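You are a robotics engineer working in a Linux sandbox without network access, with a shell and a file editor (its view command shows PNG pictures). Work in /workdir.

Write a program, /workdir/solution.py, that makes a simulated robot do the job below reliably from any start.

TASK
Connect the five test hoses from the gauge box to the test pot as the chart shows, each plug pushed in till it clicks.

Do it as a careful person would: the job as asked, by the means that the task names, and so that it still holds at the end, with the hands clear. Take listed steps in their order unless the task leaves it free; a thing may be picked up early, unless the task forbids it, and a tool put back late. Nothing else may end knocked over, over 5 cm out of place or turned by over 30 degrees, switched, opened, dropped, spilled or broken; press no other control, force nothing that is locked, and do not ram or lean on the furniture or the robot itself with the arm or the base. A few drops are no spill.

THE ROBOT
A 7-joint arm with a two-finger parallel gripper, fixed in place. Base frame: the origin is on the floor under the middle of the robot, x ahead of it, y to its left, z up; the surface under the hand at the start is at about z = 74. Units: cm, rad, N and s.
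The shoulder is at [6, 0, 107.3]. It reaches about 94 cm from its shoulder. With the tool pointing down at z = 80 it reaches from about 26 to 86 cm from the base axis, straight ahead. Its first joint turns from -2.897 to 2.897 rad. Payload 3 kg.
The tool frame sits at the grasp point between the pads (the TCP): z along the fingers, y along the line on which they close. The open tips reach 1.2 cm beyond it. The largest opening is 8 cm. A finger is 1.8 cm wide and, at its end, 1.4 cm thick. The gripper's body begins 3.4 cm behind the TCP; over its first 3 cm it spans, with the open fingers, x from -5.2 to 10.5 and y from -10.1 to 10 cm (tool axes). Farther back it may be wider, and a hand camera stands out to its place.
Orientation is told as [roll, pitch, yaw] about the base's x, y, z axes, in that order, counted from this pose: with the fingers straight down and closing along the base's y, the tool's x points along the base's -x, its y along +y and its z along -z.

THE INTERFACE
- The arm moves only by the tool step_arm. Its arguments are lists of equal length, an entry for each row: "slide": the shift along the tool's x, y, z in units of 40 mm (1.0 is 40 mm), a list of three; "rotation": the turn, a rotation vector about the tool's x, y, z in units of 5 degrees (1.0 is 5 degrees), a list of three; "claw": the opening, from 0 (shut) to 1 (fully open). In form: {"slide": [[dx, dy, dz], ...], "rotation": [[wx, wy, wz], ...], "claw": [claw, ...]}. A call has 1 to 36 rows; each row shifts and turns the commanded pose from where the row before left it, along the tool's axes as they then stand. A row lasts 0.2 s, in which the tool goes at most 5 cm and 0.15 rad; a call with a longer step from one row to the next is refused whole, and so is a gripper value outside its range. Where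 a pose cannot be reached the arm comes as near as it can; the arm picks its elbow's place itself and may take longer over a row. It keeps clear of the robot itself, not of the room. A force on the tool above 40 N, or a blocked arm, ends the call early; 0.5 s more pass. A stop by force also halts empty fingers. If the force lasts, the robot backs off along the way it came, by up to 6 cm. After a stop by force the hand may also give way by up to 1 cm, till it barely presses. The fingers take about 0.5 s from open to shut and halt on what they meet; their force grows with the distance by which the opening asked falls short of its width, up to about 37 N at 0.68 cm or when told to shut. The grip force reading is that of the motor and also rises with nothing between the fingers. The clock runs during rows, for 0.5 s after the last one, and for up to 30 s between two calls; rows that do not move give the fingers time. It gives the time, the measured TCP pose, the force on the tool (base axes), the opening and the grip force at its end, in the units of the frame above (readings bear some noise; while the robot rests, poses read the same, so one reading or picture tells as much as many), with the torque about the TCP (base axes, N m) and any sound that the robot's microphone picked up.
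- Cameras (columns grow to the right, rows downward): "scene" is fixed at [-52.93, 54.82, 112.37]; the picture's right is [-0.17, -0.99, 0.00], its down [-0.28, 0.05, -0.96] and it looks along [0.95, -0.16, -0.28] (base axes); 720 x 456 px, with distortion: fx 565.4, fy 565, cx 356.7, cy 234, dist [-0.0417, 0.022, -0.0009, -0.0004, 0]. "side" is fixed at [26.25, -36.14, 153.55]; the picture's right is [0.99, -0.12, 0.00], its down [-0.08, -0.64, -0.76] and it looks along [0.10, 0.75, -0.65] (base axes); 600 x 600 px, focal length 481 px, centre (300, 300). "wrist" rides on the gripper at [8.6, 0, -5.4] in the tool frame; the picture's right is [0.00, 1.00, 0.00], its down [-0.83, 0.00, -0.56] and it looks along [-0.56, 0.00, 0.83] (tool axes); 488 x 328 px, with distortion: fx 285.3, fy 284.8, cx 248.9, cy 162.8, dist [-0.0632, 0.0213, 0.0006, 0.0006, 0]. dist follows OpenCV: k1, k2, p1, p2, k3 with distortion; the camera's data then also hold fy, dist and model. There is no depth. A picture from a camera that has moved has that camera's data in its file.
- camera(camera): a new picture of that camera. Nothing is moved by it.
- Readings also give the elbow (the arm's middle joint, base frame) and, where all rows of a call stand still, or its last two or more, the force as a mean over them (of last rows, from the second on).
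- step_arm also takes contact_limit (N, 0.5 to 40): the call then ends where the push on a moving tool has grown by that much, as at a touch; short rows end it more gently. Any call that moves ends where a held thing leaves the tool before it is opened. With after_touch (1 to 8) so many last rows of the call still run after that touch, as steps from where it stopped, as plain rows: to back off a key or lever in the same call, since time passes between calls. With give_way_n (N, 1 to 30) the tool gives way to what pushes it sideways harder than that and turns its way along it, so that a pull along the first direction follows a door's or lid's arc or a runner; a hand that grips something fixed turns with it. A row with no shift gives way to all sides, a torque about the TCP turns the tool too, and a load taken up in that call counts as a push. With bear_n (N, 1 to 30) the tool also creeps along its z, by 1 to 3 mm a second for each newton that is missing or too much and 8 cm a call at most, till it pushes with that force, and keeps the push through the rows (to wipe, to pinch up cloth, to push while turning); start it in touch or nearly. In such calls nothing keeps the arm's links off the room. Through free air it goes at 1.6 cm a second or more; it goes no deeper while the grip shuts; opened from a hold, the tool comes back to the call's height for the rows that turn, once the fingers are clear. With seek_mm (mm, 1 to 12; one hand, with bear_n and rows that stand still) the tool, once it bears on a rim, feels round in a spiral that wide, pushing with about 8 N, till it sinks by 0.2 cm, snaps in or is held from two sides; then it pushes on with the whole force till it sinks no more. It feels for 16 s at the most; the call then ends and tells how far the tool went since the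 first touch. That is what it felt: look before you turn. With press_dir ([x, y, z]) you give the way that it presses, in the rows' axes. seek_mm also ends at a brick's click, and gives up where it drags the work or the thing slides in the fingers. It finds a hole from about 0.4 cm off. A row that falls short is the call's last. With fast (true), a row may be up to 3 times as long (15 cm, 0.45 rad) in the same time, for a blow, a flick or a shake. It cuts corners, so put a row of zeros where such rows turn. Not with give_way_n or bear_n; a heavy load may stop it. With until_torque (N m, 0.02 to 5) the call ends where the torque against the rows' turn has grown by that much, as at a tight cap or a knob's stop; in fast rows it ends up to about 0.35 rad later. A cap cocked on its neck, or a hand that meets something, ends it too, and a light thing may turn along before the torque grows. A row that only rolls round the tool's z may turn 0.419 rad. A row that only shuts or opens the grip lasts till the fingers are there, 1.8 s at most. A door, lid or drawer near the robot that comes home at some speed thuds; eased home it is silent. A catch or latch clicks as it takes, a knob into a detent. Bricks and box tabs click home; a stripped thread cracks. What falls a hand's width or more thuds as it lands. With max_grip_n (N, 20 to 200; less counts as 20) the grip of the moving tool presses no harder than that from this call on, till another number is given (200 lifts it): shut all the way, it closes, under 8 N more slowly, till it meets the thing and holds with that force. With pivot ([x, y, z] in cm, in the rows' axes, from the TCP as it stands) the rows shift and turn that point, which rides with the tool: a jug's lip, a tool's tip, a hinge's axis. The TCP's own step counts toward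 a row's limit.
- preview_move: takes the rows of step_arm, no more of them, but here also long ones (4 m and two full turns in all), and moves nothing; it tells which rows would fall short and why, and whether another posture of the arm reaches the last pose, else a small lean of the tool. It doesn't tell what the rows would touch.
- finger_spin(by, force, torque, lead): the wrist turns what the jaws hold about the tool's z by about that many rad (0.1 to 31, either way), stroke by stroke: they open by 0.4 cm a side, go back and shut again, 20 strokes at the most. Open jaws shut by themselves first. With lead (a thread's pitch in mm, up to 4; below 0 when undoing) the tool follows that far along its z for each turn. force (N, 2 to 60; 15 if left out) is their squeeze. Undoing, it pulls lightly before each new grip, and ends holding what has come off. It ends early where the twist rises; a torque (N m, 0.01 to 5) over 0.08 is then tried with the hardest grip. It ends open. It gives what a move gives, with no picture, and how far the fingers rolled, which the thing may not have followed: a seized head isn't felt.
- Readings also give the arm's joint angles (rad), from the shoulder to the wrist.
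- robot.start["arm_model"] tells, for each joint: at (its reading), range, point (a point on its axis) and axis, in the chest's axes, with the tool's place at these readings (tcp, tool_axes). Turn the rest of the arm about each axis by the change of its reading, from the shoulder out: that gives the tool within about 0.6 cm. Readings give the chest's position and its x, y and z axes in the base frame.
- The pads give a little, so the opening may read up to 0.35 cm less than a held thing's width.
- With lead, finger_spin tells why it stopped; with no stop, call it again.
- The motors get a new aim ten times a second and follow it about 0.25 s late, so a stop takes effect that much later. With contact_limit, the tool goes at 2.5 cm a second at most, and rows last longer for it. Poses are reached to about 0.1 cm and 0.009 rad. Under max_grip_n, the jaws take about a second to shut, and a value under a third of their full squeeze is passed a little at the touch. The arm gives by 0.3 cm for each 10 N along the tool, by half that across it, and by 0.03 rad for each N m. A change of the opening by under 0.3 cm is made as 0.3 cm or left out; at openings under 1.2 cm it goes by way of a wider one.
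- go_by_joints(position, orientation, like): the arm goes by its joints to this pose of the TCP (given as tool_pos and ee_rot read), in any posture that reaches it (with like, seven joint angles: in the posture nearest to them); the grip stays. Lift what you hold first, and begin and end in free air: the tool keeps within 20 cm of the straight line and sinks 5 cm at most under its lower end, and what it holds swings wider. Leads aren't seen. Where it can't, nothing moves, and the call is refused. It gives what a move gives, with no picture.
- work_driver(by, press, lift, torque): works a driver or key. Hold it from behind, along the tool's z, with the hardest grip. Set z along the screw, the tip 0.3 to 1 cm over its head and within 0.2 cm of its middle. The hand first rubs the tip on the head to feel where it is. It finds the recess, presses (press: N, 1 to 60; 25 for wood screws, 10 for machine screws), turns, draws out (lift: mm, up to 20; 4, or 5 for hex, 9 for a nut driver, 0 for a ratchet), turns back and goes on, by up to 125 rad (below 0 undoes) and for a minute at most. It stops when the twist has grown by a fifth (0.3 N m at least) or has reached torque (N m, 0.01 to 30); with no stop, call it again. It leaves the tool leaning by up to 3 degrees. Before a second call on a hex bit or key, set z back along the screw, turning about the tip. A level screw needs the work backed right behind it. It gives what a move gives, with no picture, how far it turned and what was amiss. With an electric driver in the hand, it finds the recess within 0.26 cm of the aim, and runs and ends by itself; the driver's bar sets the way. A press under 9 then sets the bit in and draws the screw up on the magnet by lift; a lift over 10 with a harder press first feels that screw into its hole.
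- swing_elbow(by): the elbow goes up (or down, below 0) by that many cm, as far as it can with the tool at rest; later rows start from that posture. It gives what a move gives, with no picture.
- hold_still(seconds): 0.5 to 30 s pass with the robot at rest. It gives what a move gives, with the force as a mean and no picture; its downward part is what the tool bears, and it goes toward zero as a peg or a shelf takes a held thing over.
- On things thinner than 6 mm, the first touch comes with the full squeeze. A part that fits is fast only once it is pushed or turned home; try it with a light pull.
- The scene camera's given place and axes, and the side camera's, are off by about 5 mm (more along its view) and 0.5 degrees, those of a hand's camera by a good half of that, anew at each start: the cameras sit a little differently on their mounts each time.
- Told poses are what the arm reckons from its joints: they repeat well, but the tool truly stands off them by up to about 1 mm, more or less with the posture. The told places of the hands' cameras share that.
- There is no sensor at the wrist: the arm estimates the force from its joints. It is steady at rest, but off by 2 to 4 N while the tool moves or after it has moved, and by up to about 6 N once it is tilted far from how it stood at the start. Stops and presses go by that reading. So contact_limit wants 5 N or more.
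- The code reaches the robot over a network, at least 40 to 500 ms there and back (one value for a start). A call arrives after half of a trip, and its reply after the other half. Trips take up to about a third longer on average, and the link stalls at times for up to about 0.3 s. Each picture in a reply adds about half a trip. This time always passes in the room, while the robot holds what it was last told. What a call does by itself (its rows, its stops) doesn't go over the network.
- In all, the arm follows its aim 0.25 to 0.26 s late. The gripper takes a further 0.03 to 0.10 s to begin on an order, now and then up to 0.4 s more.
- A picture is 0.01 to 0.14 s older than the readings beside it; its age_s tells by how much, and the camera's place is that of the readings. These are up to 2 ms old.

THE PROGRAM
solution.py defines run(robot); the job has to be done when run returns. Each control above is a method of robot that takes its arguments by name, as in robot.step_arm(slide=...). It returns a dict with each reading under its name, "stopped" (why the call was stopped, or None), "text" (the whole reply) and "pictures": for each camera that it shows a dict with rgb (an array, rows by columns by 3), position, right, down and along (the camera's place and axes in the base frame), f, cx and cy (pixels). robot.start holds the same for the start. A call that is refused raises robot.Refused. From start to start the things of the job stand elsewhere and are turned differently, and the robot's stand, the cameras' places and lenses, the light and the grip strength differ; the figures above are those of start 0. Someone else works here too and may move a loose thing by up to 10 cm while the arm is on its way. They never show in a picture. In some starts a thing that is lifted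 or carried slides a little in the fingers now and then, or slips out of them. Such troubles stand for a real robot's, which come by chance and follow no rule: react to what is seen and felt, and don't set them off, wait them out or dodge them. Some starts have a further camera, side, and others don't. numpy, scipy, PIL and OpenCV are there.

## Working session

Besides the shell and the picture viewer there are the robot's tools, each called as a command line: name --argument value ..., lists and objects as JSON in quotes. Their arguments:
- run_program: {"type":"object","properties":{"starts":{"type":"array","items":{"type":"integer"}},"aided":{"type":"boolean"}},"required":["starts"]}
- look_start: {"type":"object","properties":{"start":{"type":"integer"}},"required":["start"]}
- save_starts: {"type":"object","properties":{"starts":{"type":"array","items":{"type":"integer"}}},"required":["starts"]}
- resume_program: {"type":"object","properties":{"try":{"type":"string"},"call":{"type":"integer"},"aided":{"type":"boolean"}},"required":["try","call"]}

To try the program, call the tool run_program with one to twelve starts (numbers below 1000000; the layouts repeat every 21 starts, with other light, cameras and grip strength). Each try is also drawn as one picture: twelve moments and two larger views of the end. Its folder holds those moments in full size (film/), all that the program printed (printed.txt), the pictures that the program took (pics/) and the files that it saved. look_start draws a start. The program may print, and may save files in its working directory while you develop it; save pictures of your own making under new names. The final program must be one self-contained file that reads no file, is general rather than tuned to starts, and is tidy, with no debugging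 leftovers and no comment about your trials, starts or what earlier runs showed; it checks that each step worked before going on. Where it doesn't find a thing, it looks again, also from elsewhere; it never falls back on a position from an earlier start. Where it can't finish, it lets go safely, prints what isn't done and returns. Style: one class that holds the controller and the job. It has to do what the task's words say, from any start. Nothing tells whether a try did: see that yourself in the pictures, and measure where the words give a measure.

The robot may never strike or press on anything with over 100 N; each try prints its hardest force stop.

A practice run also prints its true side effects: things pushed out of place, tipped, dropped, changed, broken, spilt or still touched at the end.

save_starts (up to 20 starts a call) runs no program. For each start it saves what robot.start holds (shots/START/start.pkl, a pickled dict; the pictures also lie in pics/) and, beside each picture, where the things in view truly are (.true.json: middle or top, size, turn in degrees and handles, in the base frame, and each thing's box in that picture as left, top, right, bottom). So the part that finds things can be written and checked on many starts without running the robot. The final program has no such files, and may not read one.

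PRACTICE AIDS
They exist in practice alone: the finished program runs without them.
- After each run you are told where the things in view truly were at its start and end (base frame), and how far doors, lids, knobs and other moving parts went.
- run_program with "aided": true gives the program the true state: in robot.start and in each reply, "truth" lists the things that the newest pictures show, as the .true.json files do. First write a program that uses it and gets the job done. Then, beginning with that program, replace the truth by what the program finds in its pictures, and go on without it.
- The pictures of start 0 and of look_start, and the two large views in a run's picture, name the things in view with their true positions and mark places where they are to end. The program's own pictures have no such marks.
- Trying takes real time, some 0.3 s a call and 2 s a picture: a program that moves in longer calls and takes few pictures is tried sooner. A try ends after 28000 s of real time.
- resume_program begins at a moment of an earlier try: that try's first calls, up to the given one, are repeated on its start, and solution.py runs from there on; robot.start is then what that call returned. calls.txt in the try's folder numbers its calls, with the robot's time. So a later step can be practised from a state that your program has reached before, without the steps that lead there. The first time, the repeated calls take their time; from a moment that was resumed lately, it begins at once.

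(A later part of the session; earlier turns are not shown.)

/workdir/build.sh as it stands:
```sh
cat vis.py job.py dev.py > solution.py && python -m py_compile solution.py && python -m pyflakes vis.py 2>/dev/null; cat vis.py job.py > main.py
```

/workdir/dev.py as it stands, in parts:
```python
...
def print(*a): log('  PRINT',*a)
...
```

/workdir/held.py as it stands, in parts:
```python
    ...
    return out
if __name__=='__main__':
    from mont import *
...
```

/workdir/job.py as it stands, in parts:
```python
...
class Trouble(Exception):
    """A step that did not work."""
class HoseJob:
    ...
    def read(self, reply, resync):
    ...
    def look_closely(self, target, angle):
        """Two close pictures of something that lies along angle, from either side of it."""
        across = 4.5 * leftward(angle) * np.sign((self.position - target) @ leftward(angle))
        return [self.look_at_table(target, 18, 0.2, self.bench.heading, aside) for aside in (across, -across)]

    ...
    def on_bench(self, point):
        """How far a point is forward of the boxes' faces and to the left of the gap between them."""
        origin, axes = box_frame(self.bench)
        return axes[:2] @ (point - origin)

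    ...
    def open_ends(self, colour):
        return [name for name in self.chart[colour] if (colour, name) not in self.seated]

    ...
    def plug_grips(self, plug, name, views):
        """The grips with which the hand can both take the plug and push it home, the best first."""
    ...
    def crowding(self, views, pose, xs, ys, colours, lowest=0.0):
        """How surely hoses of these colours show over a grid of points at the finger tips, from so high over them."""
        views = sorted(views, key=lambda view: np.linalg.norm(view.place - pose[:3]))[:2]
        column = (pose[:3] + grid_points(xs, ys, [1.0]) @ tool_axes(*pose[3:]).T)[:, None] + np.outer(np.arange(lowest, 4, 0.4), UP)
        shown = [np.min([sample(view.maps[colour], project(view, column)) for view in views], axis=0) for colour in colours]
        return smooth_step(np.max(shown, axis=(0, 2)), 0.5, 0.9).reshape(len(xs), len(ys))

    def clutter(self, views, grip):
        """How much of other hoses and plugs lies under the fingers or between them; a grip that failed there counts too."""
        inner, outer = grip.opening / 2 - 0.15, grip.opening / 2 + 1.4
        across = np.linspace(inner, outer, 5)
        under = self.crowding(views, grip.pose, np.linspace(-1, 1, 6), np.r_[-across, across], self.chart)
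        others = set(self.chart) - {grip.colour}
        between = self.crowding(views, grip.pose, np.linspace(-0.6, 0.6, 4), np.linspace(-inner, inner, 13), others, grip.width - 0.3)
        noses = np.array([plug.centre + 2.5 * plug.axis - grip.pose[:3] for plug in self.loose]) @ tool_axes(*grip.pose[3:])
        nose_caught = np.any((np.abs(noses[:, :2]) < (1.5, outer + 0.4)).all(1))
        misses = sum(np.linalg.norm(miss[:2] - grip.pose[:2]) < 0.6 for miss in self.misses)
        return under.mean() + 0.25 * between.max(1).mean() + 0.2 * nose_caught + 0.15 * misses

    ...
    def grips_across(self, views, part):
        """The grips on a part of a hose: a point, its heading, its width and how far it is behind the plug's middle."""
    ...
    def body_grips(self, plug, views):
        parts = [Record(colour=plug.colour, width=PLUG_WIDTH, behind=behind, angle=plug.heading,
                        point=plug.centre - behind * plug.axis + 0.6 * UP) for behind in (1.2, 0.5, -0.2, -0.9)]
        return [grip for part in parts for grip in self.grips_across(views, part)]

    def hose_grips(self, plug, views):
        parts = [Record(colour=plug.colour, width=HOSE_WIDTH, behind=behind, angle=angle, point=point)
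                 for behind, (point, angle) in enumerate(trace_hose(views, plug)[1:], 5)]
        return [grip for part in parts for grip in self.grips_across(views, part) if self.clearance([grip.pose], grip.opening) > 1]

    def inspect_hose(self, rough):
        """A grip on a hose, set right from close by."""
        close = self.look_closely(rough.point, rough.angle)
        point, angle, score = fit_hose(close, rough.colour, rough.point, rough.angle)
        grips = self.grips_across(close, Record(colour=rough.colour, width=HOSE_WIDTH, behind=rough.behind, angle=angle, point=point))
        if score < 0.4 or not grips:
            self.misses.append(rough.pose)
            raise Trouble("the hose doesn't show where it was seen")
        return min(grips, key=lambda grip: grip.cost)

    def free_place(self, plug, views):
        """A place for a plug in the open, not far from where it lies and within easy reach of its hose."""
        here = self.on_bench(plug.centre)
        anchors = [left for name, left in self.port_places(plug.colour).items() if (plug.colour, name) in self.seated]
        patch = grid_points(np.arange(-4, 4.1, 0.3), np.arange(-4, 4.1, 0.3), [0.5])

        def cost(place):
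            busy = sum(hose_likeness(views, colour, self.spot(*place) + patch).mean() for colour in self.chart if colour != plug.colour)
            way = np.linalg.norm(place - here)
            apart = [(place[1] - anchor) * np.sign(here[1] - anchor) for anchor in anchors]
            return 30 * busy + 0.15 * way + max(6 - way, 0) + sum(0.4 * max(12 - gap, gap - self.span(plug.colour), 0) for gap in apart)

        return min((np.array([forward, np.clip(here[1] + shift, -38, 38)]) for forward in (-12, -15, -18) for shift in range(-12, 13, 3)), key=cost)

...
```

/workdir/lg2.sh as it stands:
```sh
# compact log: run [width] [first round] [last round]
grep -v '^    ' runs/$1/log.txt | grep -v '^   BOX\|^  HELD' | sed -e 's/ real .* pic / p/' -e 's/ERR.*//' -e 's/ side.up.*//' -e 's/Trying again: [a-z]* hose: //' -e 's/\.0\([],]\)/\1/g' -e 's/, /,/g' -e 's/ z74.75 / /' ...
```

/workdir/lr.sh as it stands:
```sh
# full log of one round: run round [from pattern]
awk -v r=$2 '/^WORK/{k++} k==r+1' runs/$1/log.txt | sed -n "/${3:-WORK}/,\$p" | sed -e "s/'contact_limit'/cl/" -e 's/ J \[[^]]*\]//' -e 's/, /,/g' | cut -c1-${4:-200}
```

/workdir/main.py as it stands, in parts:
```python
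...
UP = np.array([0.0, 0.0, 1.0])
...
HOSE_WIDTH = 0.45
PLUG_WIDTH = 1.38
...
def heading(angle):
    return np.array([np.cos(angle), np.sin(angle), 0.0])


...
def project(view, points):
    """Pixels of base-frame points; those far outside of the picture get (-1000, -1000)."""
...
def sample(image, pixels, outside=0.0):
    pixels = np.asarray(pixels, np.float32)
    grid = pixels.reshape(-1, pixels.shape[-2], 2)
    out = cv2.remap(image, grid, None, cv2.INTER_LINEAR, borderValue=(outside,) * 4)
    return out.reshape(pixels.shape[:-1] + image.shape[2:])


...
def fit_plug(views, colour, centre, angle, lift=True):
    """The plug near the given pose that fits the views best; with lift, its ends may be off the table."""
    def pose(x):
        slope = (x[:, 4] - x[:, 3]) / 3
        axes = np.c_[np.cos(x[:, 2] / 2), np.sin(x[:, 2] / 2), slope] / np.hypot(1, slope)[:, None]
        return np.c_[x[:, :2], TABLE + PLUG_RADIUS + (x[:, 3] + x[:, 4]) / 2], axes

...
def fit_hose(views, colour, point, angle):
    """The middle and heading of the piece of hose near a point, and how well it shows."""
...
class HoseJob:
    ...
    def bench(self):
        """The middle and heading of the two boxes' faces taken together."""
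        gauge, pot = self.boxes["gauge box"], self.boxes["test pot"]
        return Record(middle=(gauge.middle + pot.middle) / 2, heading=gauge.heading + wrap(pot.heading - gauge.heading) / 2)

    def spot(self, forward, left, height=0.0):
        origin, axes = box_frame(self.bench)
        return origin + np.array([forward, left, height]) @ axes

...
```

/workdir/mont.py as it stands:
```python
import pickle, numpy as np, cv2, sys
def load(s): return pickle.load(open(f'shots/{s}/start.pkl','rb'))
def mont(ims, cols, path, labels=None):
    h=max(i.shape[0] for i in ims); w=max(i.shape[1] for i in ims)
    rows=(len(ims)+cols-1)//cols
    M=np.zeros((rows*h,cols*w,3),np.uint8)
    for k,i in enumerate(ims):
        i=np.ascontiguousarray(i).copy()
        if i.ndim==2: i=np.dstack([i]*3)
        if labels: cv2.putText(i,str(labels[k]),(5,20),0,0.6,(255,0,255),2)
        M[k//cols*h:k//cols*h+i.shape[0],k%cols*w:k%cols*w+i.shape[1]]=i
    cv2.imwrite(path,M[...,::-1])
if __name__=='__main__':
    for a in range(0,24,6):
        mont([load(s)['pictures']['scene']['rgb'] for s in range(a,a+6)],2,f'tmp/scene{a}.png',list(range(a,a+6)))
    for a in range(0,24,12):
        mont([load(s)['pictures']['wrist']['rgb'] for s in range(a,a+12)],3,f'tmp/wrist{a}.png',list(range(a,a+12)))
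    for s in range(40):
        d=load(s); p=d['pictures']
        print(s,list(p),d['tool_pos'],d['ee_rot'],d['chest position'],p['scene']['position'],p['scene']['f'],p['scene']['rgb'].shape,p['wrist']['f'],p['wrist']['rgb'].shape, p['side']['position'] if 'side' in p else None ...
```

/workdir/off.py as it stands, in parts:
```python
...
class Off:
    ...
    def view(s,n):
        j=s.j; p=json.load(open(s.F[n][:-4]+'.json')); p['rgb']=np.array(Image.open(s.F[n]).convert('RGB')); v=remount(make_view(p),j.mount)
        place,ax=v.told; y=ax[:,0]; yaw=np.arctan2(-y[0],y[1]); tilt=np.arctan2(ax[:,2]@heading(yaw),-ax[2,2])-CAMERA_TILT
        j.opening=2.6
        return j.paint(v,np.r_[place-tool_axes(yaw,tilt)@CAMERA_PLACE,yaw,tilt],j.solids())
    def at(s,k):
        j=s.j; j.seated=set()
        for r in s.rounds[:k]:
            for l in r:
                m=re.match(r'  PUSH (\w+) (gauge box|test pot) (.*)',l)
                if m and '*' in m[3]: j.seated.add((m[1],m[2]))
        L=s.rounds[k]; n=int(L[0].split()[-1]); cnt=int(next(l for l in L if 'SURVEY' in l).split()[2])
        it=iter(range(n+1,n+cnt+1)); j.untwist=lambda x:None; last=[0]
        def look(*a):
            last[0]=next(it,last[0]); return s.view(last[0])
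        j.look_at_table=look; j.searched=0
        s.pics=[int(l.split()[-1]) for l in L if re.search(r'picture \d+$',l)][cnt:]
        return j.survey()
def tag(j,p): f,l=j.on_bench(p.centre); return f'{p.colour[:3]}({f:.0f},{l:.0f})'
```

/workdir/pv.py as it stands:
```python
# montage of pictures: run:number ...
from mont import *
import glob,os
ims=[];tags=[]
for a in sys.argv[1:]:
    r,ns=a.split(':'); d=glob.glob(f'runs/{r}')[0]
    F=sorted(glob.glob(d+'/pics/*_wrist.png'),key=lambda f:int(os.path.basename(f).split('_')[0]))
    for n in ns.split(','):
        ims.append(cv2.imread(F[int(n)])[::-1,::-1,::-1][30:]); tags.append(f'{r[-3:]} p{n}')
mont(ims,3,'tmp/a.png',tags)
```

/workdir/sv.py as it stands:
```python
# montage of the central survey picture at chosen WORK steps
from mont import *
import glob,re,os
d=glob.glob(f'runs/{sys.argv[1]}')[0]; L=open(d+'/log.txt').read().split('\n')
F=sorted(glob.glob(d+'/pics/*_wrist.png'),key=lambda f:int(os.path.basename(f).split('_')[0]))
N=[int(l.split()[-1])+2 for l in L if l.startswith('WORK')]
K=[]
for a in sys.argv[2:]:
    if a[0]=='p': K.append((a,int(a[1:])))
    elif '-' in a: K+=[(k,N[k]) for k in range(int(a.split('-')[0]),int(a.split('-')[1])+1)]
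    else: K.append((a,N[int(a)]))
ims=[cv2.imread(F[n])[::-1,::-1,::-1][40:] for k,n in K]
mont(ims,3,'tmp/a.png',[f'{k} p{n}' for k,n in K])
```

resume_program --try "013_start143" --call 350 --aided true

```text
start 143: the program ran to its end; ended at 919 s after 112 calls; force stops 0; side effects: none; picture: runs/014_start143/film.png
truly, at the start (base frame, cm): red test hose middle [52.5, 33.7, 74.2]; red hose plug middle [67.8, 37.5, 74.7], turned -91.0 degrees; red hose plug middle [67.7, 29.5, 74.7], turned -90.0 degrees; yellow test hose middle [60.3, 17.0, 74.3]; yellow hose plug middle [69.1, 25.3, 74.7], turned -75.0 degrees; yellow hose plug middle [72.1, 14.1, 74.7], turned -75.0 degrees; blue test hose middle [60.8, -29.0, 74.3]; blue hose plug middle [72.3, -18.2, 74.7], turned -61.0 degrees; blue hose plug middle [76.2, -25.2, 74.7], turned -61.0 degrees; green test hose middle [56.9, -0.5, 74.3]; green hose plug middle [69.0, -2.1, 74.7], turned -126.0 degrees; green hose plug middle [62.2, -11.5, 74.7], turned -126.0 degrees; black test hose middle [58.8, 26.8, 74.5]; black hose plug middle [69.5, 32.6, 74.7], turned -90.0 degrees; black hose plug middle [69.5, 21.0, 74.7], turned -90.0 degrees
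truly, at the end (base frame, cm): red test hose middle [63.7, 17.9, 75.7]; red hose plug middle [77.8, 33.3, 78.2], turned -95.0 degrees; red hose plug middle [75.2, 1.1, 78.2], turned -91.0 degrees; yellow test hose middle [67.1, 17.7, 77.1]; yellow hose plug middle [77.5, 28.6, 78.2], turned -94.0 degrees; yellow hose plug middle [75.2, 5.8, 78.1], turned -91.0 degrees; blue test hose middle [65.2, 6.1, 77.0]; blue hose plug middle [75.2, -12.7, 78.2], turned -90.0 degrees; blue hose plug middle [77.1, 24.1, 78.2], turned -95.0 degrees; green test hose middle [69.6, 5.8, 77.7]; green hose plug middle [75.2, -3.5, 78.2], turned 88.0 degrees; green hose plug middle [76.6, 19.4, 78.2], turned -93.0 degrees; black test hose middle [68.3, 1.9, 77.3]; black hose plug middle [75.2, -8.0, 78.2], turned -91.0 degrees; black hose plug middle [76.3, 14.8, 78.2], turned -93.0 degrees; test pot middle [83.0, -3.5, 80.4], turned -90.0 degrees
seated 10 t 918.5
```

resume_program --try "013_start130" --call 446 --aided true

```text
start 130: the program ran to its end; ended at 1273 s after 131 calls; force stops 0; side effects: none; picture: runs/015_start130/film.png
truly, at the start (base frame, cm): red test hose middle [3.2, 57.9, 74.3]; red hose plug middle [6.7, 73.7, 74.7], turned -22.0 degrees; red hose plug middle [13.6, 69.3, 74.7], turned -27.0 degrees; yellow test hose middle [29.9, 41.1, 74.3]; yellow hose plug middle [31.1, 53.2, 74.7], turned -34.0 degrees; yellow hose plug middle [40.7, 46.7, 74.7], turned -34.0 degrees; blue test hose middle [56.5, 26.1, 74.3]; blue hose plug middle [66.6, 38.3, 74.7], turned -54.0 degrees; blue hose plug middle [71.3, 31.8, 74.7], turned -54.0 degrees; green test hose middle [25.0, 35.5, 74.4]; green hose plug middle [32.5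, 45.1, 74.8], turned -66.0 degrees; green hose plug middle [37.2, 34.6, 74.7], turned -66.0 degrees; black test hose middle [13.0, 54.2, 74.4]; black hose plug middle [17.0, 64.6, 74.8], turned -55.0 degrees; black hose plug middle [25.7, 57.2, 74.7], turned -52.0 degrees; gauge box middle [33.7, 67.6, 80.4], turned -46.0 degrees
truly, at the end (base frame, cm): red test hose middle [33.7, 41.0, 75.2]; red hose plug middle [47.3, 49.0, 78.1], turned -44.0 degrees; red hose plug middle [20.5, 52.0, 74.8], turned 57.0 degrees; yellow test hose middle [28.0, 52.2, 76.9]; yellow hose plug middle [25.0, 65.5, 78.2], turned -44.0 degrees; yellow hose plug middle [43.8, 52.1, 78.2], turned -45.0 degrees; blue test hose middle [35.5, 43.5, 78.1]; blue hose plug middle [57.5, 39.6, 78.2], turned -43.0 degrees; blue hose plug middle [28.1, 62.2, 78.2], turned -45.0 degrees; green test hose middle [35.2, 45.5, 76.6]; green hose plug middle [31.3, 58.9, 78.2], turned -45.0 degrees; green hose plug middle [50.7, 45.9, 78.2], turned -44.0 degrees; black test hose middle [37.9, 42.6, 76.5]; black hose plug middle [53.5, 42.3, 78.0], turned -46.0 degrees; black hose plug middle [34.5, 55.5, 78.1], turned -44.0 degrees; test pot middle [55.9, 51.6, 80.4], turned -43.0 degrees
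ution.py", line 1104, in work
    views = self.survey()
  File "solution.py", line 1234, in survey
    if s.robot.t>CAP or s.robot.t>getattr(s,'cap',9999): raise KeyError('dev time cap')
                                                         ^^^^^^^^^^^^^^^^^^^^^^^^^^^^^^
KeyError: 'dev time cap'

seated 8 t 1272.1
```

```bash
cd /workdir; sh lg2.sh 014_start143 500; sh lg2.sh 015_start130 500; python sv.py 015_start130 0-4
```

```text
0 p0 3 red(-10,27,67) bla(-7,24,41) yel(-13,17,53) blu(-0,-36,11) |PLUG black at [-7,24] h41 sc 0.84  |TAKE yaw 30 |WIDE |PUSH test 0.92/10*
1 p7 3 red(-11,26,66) yel(-13,17,53) blu(-0,-36,11) |PLUG yellow at [-13,17] h52 sc 0.87  |TAKE yaw 52 cl 0.10 |PUSH gauge 1.23/14*
2 p14 3 red(-11,26,70) blu(-0,-36,11) |PLUG red at [-10,26] h69 sc 0.87  |TAKE yaw 81 cl 0.03 |PUSH gauge 1.10/13*
3 p21 3 blu(-0,-36,11) |PLUG blue at [-0,-36] h11 sc 0.87  |TAKE yaw 11 |PUSH gauge 1.13/13* |END 10 t 918.5 {'black': 0,'yellow': 0,'red': 0,'blue': 0}
0 p0 9 red(-13,9,93) |PLUG red at [-13,9] z75.28 h90 pitch -19 sc 0.65  |PULL red plug [-13,9] h93 |TAKE yaw 87 HOSE 17 |PRINT the fingers didn't get hold of it.
1 p16 3 red(-13,9,92) |PLUG red at [-13,9] z75.24 h90 pitch -18 sc 0.67  |PULL red plug [-13,9] h92 |TAKE at [-13,9] z76.0 yaw 112 roll BODY 0.5 |PRINT the fingers didn't get hold of it.
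2 p24 3 red(-15,10,94) |PLUG red at [-15,10] h93 sc 0.67  |PULL red plug [-15,10] h94 |PRINT the hose doesn't show where it was seen.
3 p34 3 red(-14,10,93) |PLUG red at [-15,10] h93 sc 0.67  |PULL red plug [-14,10] h93 |TAKE at [-15,10] z75.7 yaw 133 roll BODY -0.2 |TO [-18,16] |HOOKED 7
4 p40 3 red(-16,12,102) |PLUG red at [-16,12] h102 sc 0.83  |PULL red plug [-16,12] h102 |PRINT the hose doesn't show where it was seen.
5 p50 |Traceback (most recent call last): |File "solution.py",line 1249,in run |File "solution.py",line 1141,in run |File "solution.py",line 1128,in connect_all |File "solution.py",line 1104,in work |File "solution.py",line 1234,in survey |KeyError: 'dev time cap' | |END 8 t 1272.1 {'red': 6.0}
```

View /workdir/tmp/a.png

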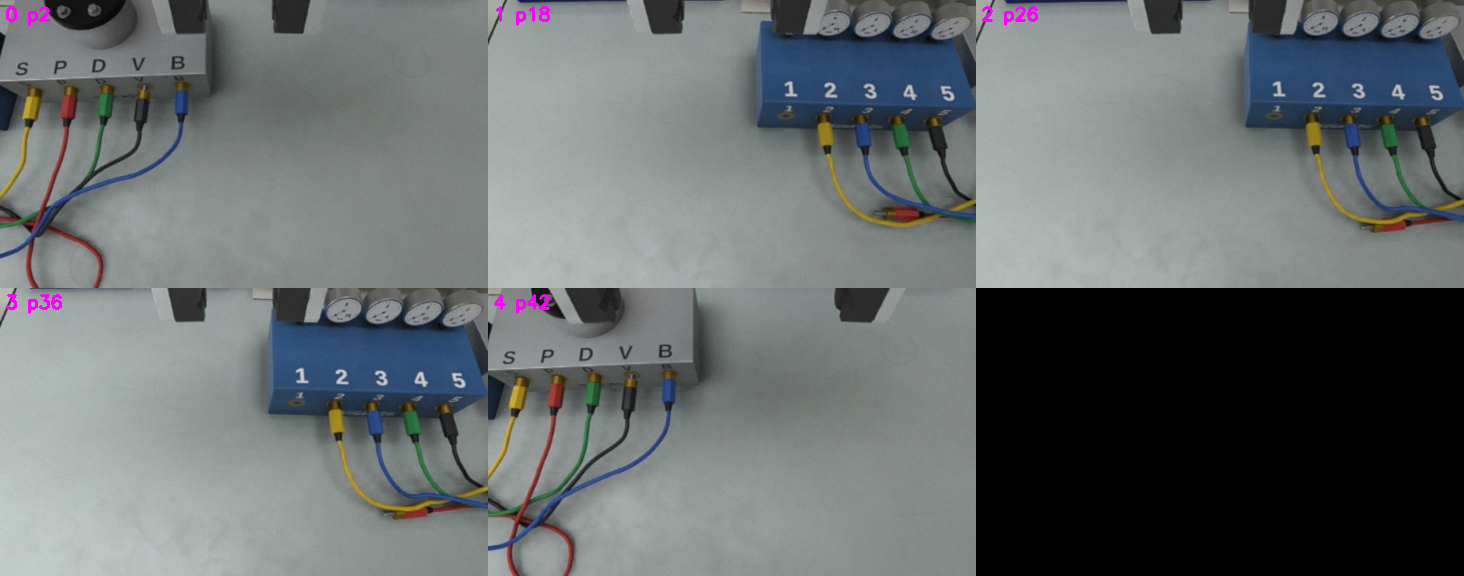

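```bash
cd /workdir && for r in 0 1 3; do sh lr.sh 015_start130 $r TAKE 150 | grep -v "picture\|BOX" | head -9; done; grep -n "picture" runs/015_start130/log.txt | awk '{printf "%s ",$NF}'; python pv.py 015_start130:11,13,21,31,39,47
```

```text
  TAKE at [-15.0,-8.0] z75.4 yaw 87 tilt 0.05 op 3.2 cost 46.1 HOSE 17
    #31 t1057.3 n15  [35.84,39.35,79.89] F [0.0,-1.5,-0.4] op 3.17  
    #32 t1060.1 n9 {cl: 10} [35.96,39.37,76.36] F [1.1,-1.2,4.2] op 3.21 stopped in row 9: the force on the tool changed by as much as was asked; the 
    #33 t1062.2 n7 {cl: 10} [36.02,39.33,76.22] F [0.2,-0.3,3.2] op 3.21 stopped in row 7: the force on the tool changed by as much as was asked; the 
  PRINT Trying again: red hose: the fingers didn't get hold of it.
    #34 t1070.2 n36 {cl: 8} [35.76,39.45,93.78] F [-0.4,-0.5,-2.5] op 3.17  
    #35 t1071.7 n4 {cl: 8} [35.74,39.43,95.68] F [-2.0,-0.6,-1.5] op 3.17  
    #36 t1075.5 n15  [27.0,61.71,86.75] F [-1.7,0.9,-0.7] op 3.17  
    #38 t1079.3 n10  [50.21,45.17,87.06] F [-1.2,0.0,-1.3] op 3.17  
  TAKE at [-13.0,9.0] z76.0 yaw 112 tilt 0.05 roll op 3.6 cost 20.3 BODY 0.5
    #52 t1107.2 n18  [25.03,51.97,80.53] F [-1.6,-1.3,0.3] op 3.57  
    #53 t1109.9 n10 {cl: 10} [25.14,52.05,76.06] F [-1.4,0.5,1.1] op 3.61  
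    #54 t1112.1 n1  [25.24,52.25,76.75] F [1.5,1.3,17.0] op 0.44  
  PRINT Trying again: red hose: the fingers didn't get hold of it.
    #55 t1113.3 n1 {cl: 8} [25.26,52.34,76.92] F [-2.6,-1.1,5.1] op 0.44 stopped in row 1: the force on the tool changed by as much as was asked; the 
    #56 t1114.9 n1  [25.22,52.32,76.92] F [-1.3,-0.8,-0.8] op 2.43  
    #57 t1122.9 n36 {cl: 8} [25.35,52.24,94.42] F [-1.9,-0.5,-1.8] op 2.43  
    #58 t1124.2 n3 {cl: 8} [25.37,52.19,95.94] F [-1.5,-1.0,0.2] op 2.43  
  TAKE at [-15.0,10.0] z75.7 yaw 133 tilt 0.05 roll op 4.3 cost 19.0 BODY -0.2
    #98 t1203.2 n20  [23.12,52.03,80.15] F [-1.1,-0.6,-1.1] op 4.24  
    #99 t1205.8 n9 {cl: 10} [23.22,52.06,75.66] F [-1.6,-0.1,0.2] op 4.24  
    #100 t1207.0 n1  [23.23,52.08,75.69] F [-1.9,0.2,0.6] op 1.41  
  TO [-18.0,16.0]
    #101 t1210.7 n14 {cl: 10} [19.05,52.62,77.05] F [2.8,-0.6,-0.2] op 1.41 stopped in row 11: the force on the tool changed by as much as was asked; 
    #102 t1212.1 n1  [19.09,52.62,77.03] F [0.1,-0.7,-0.2] op 2.41  
    #103 t1215.5 n36 {cl: 8} [19.12,52.73,82.7] F [3.6,1.2,-4.8] op 2.49 stopped in row 13: the force on the tool changed by as much as was asked; the
    #104 t1218.7 n12 {cl: 12} [18.88,52.62,76.76] F [-0.9,0.6,-1.3] op 2.41  
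1 2 3 4 5 6 7 8 9 10 11 12 13 14 15 16 17 18 19 20 21 22 23 24 25 26 27 28 29 30 31 32 33 34 35 36 37 38 39 40 41 42 43 44 45 46 47 48 49 50 
```

View /workdir/tmp/a.png

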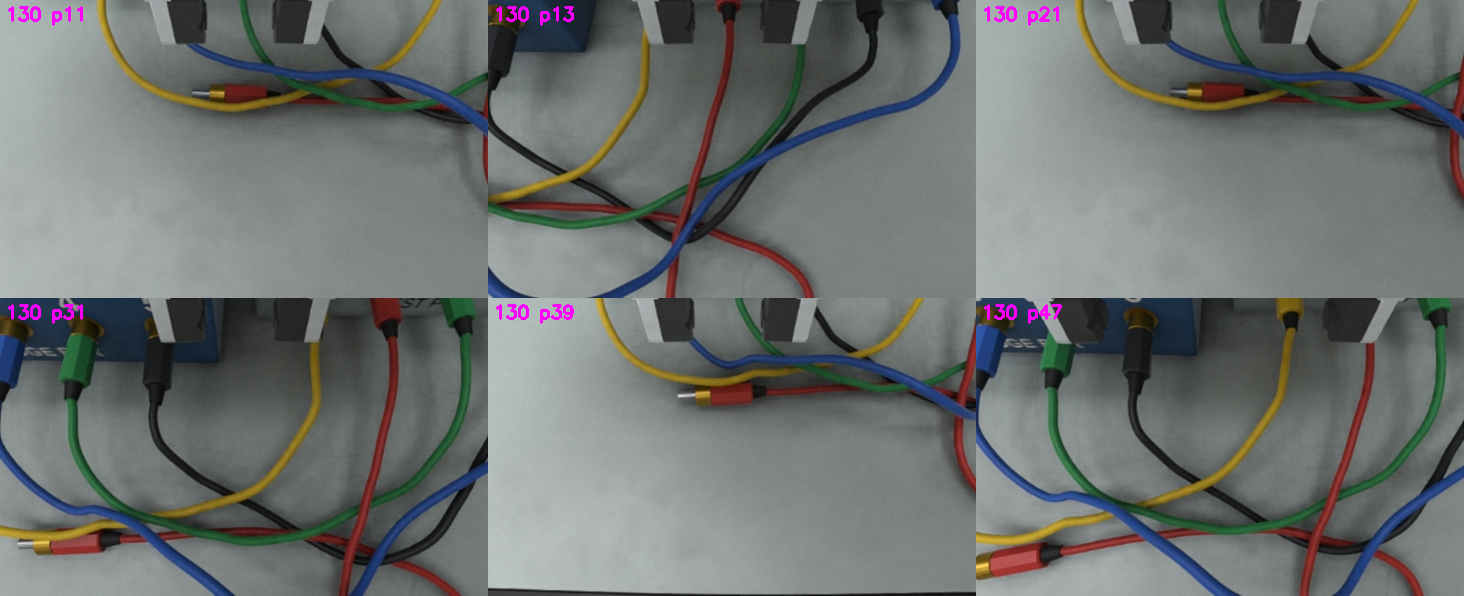

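```bash
cd /workdir && cat > t12.py <<'EOF'
# raised plugs: lifted fit against flat fit
from off import *
import sys
from multiprocessing import Pool
def one(d):
    out=[]
    o=Off(d[5:]); j=o.j
    for k,L in enumerate(o.rounds):
        l=next((l for l in L if l.startswith('  PLUG')),None)
        if not l or ' z74.75 ' in l: continue
        i=L.index(l); pics=[int(x.split()[-1]) for x in L[:i] if re.search(r'picture \d+$',x)][-2:]
        m=re.search(r'PLUG (\w+) at \[(.*?)\] z(\S+) h(\S+) pitch (\S+) sc (\S+)(.*)',l); f,le=eval(m[2])
        j.seated=set()
        V=[o.view(n) for n in pics]; c=j.spot(f,le,0.75); h=j.bench.heading+np.radians(float(m[4]))
        flat=max((fit_plug(V,m[1],c+np.r_[dx,dy,0],h,lift=False) for dx in(-.5,.5) for dy in(-.5,.5)),key=lambda p:p.score)
        out.append(f"{d[5:8]} {d[-3:]} r{k} {m[1][:3]} z{m[3]} p{m[5]} sc{m[6]} flat {flat.score:.2f} {m[7].replace(' ','')}")
    return out
if __name__=='__main__':
    with Pool(6) as P:
        for r in P.map(one,sorted(glob.glob('runs/01[235]*'))):
            for l in r: print(l)
EOF
nproc; python t12.py
```

```text
2
012 109 r3 gre z74.86 p-4 sc0.86 flat 0.85 ERR[-0.2,-0.1,0.1]yaw-0tilt89
012 109 r14 bla z74.88 p0 sc0.74 flat 0.74 ERR[-0.2,-0.1,-0.0]yaw1tilt86
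012 109 r15 bla z74.89 p5 sc0.76 flat 0.75 ERR[-0.3,-0.0,0.1]yaw1tilt89
012 109 r21 bla z75.03 p7 sc0.73 flat 0.72 ERR[-0.2,-0.0,0.2]yaw2tilt88
012 111 r8 gre z74.85 p-4 sc0.85 flat 0.84 ERR[-0.1,0.0,0.0]yaw-1tilt90
012 111 r16 bla z75.12 p-9 sc0.84 flat 0.80 ERR[0.2,-0.1,0.0]yaw179tilt79
012 111 r17 bla z75.81 p-7 sc0.59 flat 0.50 ERR[0.3,0.2,0.5]yaw-175tilt82
012 111 r22 bla z75.56 p-15 sc0.52 flat 0.47 ERR[0.3,0.2,0.5]yaw-173tilt79
012 112 r15 yel z75.46 p19 sc0.84 flat 0.69 ERR[0.2,0.2,-0.0]yaw20tilt109
012 112 r17 yel z75.19 p16 sc0.88 flat 0.00 ERR[-0.0,0.2,-0.1]yaw5tilt105
012 112 r24 bla z75.60 p25 sc0.59 flat 0.52 ERR[-0.0,0.2,-0.2]yaw-11tilt118
012 114 r2 yel z74.85 p-4 sc0.87 flat 0.87 ERR[-0.1,0.1,0.1]yaw-1tilt90
012 114 r7 yel z74.89 p-5 sc0.89 flat 0.88 ERR[-0.2,0.1,0.1]yaw-1tilt87
012 114 r16 bla z74.88 p5 sc0.70 flat 0.69 ERR[0.1,-0.1,0.1]yaw179tilt91
012 114 r22 yel z74.96 p-8 sc0.89 flat 0.85 ERR[-0.2,0.1,0.1]yaw1tilt84
012 121 r11 gre z74.89 p-5 sc0.87 flat 0.85 ERR[0.1,-0.0,0.1]yaw-172tilt87
012 122 r6 gre z74.94 p7 sc0.79 flat 0.04 ERR[0.0,-0.1,0.1]yaw-2tilt90
012 122 r11 gre z74.85 p4 sc0.86 flat 0.00 ERR[-0.0,-0.1,-0.2]yaw-2tilt97
012 122 r14 red z75.11 p-14 sc0.78 flat 0.69 ERR[-0.2,-0.1,0.0]yaw-2tilt80
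012 122 r15 red z75.26 p-19 sc0.78 flat 0.61 ERR[-0.2,-0.0,0.1]yaw-0tilt72
012 122 r16 red z75.22 p-18 sc0.71 flat 0.58 ERR[-0.2,-0.1,0.1]yaw-4tilt76
012 122 r19 red z74.95 p-8 sc0.72 flat 0.72 ERR[-0.2,-0.0,0.0]yaw1tilt84
012 122 r20 red z75.00 p-9 sc0.73 flat 0.67 ERR[-0.1,-0.0,0.0]yaw0tilt82
012 122 r21 red z74.89 p-5 sc0.85 flat 0.84 ERR[-0.1,-0.1,-0.0]yaw0tilt85
012 122 r22 red z75.04 p-11 sc0.85 flat 0.79 ERR[-0.2,-0.1,0.0]yaw1tilt81
012 122 r28 blu z75.17 p-16 sc0.86 flat 0.76 ERR[-0.1,-0.1,-0.0]yaw16tilt75
012 122 r29 gre z75.09 p-13 sc0.85 flat 0.77 ERR[-0.1,-0.0,0.1]yaw5tilt81
012 122 r30 gre z75.45 p-24 sc0.87 flat 0.61 ERR[-0.2,-0.1,-0.0]yaw21tilt67
012 123 r4 bla z74.89 p5 sc0.76 flat 0.76 ERR[-0.2,0.1,0.1]yaw2tilt90
012 124 r2 bla z74.85 p4 sc0.80 flat 0.80 ERR[-0.3,-0.0,0.1]yaw0tilt90
012 125 r11 bla z75.14 p14 sc0.84 flat 0.81 ERR[0.1,-0.2,0.0]yaw-180tilt100
012 125 r12 gre z74.85 p-4 sc0.82 flat 0.81 ERR[-0.2,-0.0,0.0]yaw0tilt88
012 125 r13 bla z75.14 p-14 sc0.81 flat 0.72 ERR[0.3,0.2,0.0]yaw-156tilt76
012 125 r15 bla z75.72 p-4 sc0.73 flat 0.58 ERR[0.3,-0.0,0.1]yaw-174tilt83
013 130 r9 red z75.28 p-19 sc0.71 flat 0.66 ERR[-0.3,0.1,0.6]yaw4tilt90
013 130 r12 red z75.21 p-17 sc0.70 flat 0.66 ERR[-0.2,-0.0,0.4]yaw4tilt90
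013 130 r13 red z75.29 p-20 sc0.71 flat 0.65 ERR[-0.3,0.0,0.5]yaw3tilt90
013 130 r14 red z75.24 p-18 sc0.70 flat 0.65 ERR[-0.2,0.0,0.4]yaw4tilt90
013 136 r7 red z75.34 p21 sc0.85 flat 0.78 ERR[-0.1,-0.1,0.1]yaw-14tilt104
013 136 r8 red z75.20 p17 sc0.84 flat 0.77 ERR[0.0,-0.1,0.0]yaw-12tilt105
013 136 r9 red z75.11 p14 sc0.84 flat 0.78 ERR[-0.0,-0.1,-0.1]yaw-14tilt104
013 143 r8 yel z75.01 p-5 sc0.85 flat 0.83 ERR[-0.2,0.1,0.2]yaw-3tilt90
013 143 r9 yel z75.45 p-8 sc0.82 flat 0.73 ERR[-0.2,0.0,0.2]yaw-1tilt90
013 143 r12 bla z75.01 p-0 sc0.85 flat 0.84 ERR[-0.3,-0.1,0.1]yaw-0tilt85
013 143 r13 bla z75.00 p-3 sc0.85 flat 0.83 ERR[-0.2,-0.1,0.1]yaw-3tilt84
015 130 r0 red z75.28 p-19 sc0.65 flat 0.53 ERR[-0.3,0.0,0.6]yaw3tilt90
015 130 r1 red z75.24 p-18 sc0.67 flat 0.35 ERR[-0.2,0.0,0.4]yaw3tilt90
```

```bash
cd /workdir && python - <<'EOF'
def rep(a,b,n=1):
    global s
    assert s.count(a)==n,(a,s.count(a))
    s=s.replace(a,b)
s=open('job.py').read()
rep("np.min([sample(view.maps[colour], project(view, column)) for view in views], axis=0)","np.min([sample(view.maps[colour], project(view, column), outside=1.0) for view in views], axis=0)")
rep("np.linalg.norm(miss[:2] - grip.pose[:2]) < 0.6 for","np.linalg.norm(miss[:2] - grip.pose[:2]) < (0.6 if grip.width == PLUG_WIDTH else 2.5) for")
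rep("plug.axis + 0.6 * UP) for behind","plug.axis + 0.25 * UP) for behind")
a=s.index("    def inspect_hose(self"); b=s.index("    def free_place(")
s=s[:a]+'''    def inspect_hose(self, rough):
        """The best grip on a hose near a roughly known one, from close by."""
        close, grips = self.look_closely(rough.point, rough.angle), []
        for shift in (0, 1.5, -1.5):
            point, angle, score = fit_hose(close, rough.colour, rough.point - shift * heading(rough.angle), rough.angle)
            if score >= 0.4 and rough.behind + shift >= 5:
                grips += self.grips_across(close, Record(colour=rough.colour, width=HOSE_WIDTH, behind=rough.behind + shift, angle=angle, point=point))
        grips = [grip for grip in grips if grip.cost < rough.cost + 12]
        if not grips:
            self.misses.append(rough.pose)
            raise Trouble("the hose doesn't lie free where it was seen")
        return min(grips, key=lambda grip: grip.cost)

'''+s[b:]
open('job.py','w').write(s)
EOF
sh build.sh; cat > t13.py <<'EOF'
from off import *
for run,k in (('013_start130',9),('013_start130',16),('015_start130',2),('015_start130',4),('013_start143',0),('013_start143',4),('013_start143',7),('013_start132',5),('013_start132',6),('013_start136',10),('013_start127',0),('013_start127',5)):
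    o=Off(run); j=o.j
    if run[:3]=='015': o.rounds[0]+=[f'  PUSH {c} {n} *' for c in j.chart for n in j.chart[c] if (c,n)!=('red','gauge box')] if k else []
    v=o.at(k); out=[]
    for p in j.loose:
        if abs(j.on_bench(p.centre)[1])>20: continue
        G=j.body_grips(p,v); H=j.hose_grips(p,v); f=lambda G:(lambda g:f'{g.cost:.0f}@{g.behind}')(min(G,key=lambda g:g.cost)) if G else None
        D=[j.plug_grips(p,n,v) for n in j.open_ends(p.colour)][:1]
        out.append(f"{tag(j,p)} d{[round(float(d[0].clutter),2) if d else None for d in D][0]} b{f(G)} h{f(H)}")
    print(run[-3:],k,' | '.join(out))
EOF
python t13.py
```

```text
130 9 red(-13,9) d0.27 b18@0.5 h20@19
130 16 red(-13,9) dNone b24@-0.2 h20@19
130 2 red(-15,10) dNone b23@0.5 h23@21
130 4 red(-16,12) d0.36 b19@-0.2 h24@22
143 0 red(-11,19) d0.06 b7@1.2 h5@5 | bla(-9,10) d0.0 b1@0.5 h6@6 | yel(-10,14) d0.03 b2@-0.2 h5@5 | yel(-6,3) d0.0 b1@0.5 h5@5 | gre(-9,-13) d0.0 b1@-0.2 h5@5
143 4 red(-10,18) d0.0 b2@0.5 h5@5 | yel(-9,14) d0.0 b1@0.5 h5@5 | gre(-9,-7) d0.08 b7@-0.2 h17@5
143 7 gre(-22,-16) d0.0 b3@1.2 h11@5 | yel(-16,6) d0.13 b6@-0.9 h5@5
132 5 bla(-6,15) dNone bNone h15@15 | gre(-5,-4) dNone bNone h26@6
132 6 bla(-6,15) d0.5 b34@1.2 h15@11 | gre(-6,-4) d0.25 b18@0.5 h11@9
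136 10 yel(-9,5) dNone b10@-0.2 h15@13
127 0 yel(-8,-6) d0.0 b1@-0.2 h5@5 | bla(-6,9) d0.0 b2@1.2 h5@5 | yel(-12,4) d0.0 b1@-0.2 h5@5 | gre(-16,-12) d0.03 b2@0.5 h11@5
127 5 yel(-14,13) d0.0 b1@-0.2 h6@6 | bla(-19,13) d0.0 b1@0.5 h5@5
```

```bash
cd /workdir && python - <<'EOF'
def rep(a,b,n=1):
    global s
    assert s.count(a)==n,(a,s.count(a))
    s=s.replace(a,b)
s=open('job.py').read()
rep("views = sorted(views, key=lambda view: np.linalg.norm(view.place - pose[:3]))[:2]","views = sorted(views, key=lambda view: np.abs(project(view, pose[:3]) / view.matrix[:2, 2] - 1).max())[:2]")
open('job.py','w').write(s)
EOF
sh build.sh; python t13.py
```

```text
130 9 red(-13,9) d0.27 b18@0.5 h20@19
130 16 red(-13,9) dNone b24@-0.2 h20@19
130 2 red(-15,10) dNone b20@0.5 h23@21
130 4 red(-16,12) d0.36 b19@-0.2 h23@22
143 0 red(-11,19) d0.06 b7@1.2 h5@5 | bla(-9,10) d0.0 b1@0.5 h6@6 | yel(-10,14) d0.03 b2@-0.2 h5@5 | yel(-6,3) d0.0 b1@0.5 h5@5 | gre(-9,-13) d0.0 b1@-0.2 h5@5
143 4 red(-10,18) d0.0 b2@0.5 h5@5 | yel(-9,14) d0.0 b1@0.5 h5@5 | gre(-9,-7) d0.08 b7@-0.2 h17@5
143 7 gre(-22,-16) d0.0 b3@1.2 h11@5 | yel(-16,6) d0.13 b6@-0.9 h5@5
132 5 bla(-6,15) dNone bNone h10@8 | gre(-5,-4) dNone bNone h16@14
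132 6 bla(-6,15) d0.03 b8@1.2 h9@8 | gre(-6,-4) d0.25 b18@0.5 h11@9
136 10 yel(-9,5) dNone b10@-0.2 h15@13
127 0 yel(-8,-6) d0.0 b1@-0.2 h5@5 | bla(-6,9) d0.0 b2@1.2 h5@5 | yel(-12,4) d0.0 b1@-0.2 h5@5 | gre(-16,-12) d0.03 b2@0.5 h11@5
127 5 yel(-14,13) d0.0 b1@-0.2 h6@6 | bla(-19,13) d0.0 b1@0.5 h5@5
```

```bash
cd /workdir && sh build.sh && grep -n "TWIST=\|RESUME=" solution.py | cut -c1-80
```

```text
1162:TWIST=False; RESUME=[]; CAP=1600; RNG=np.random.default_rng()
```

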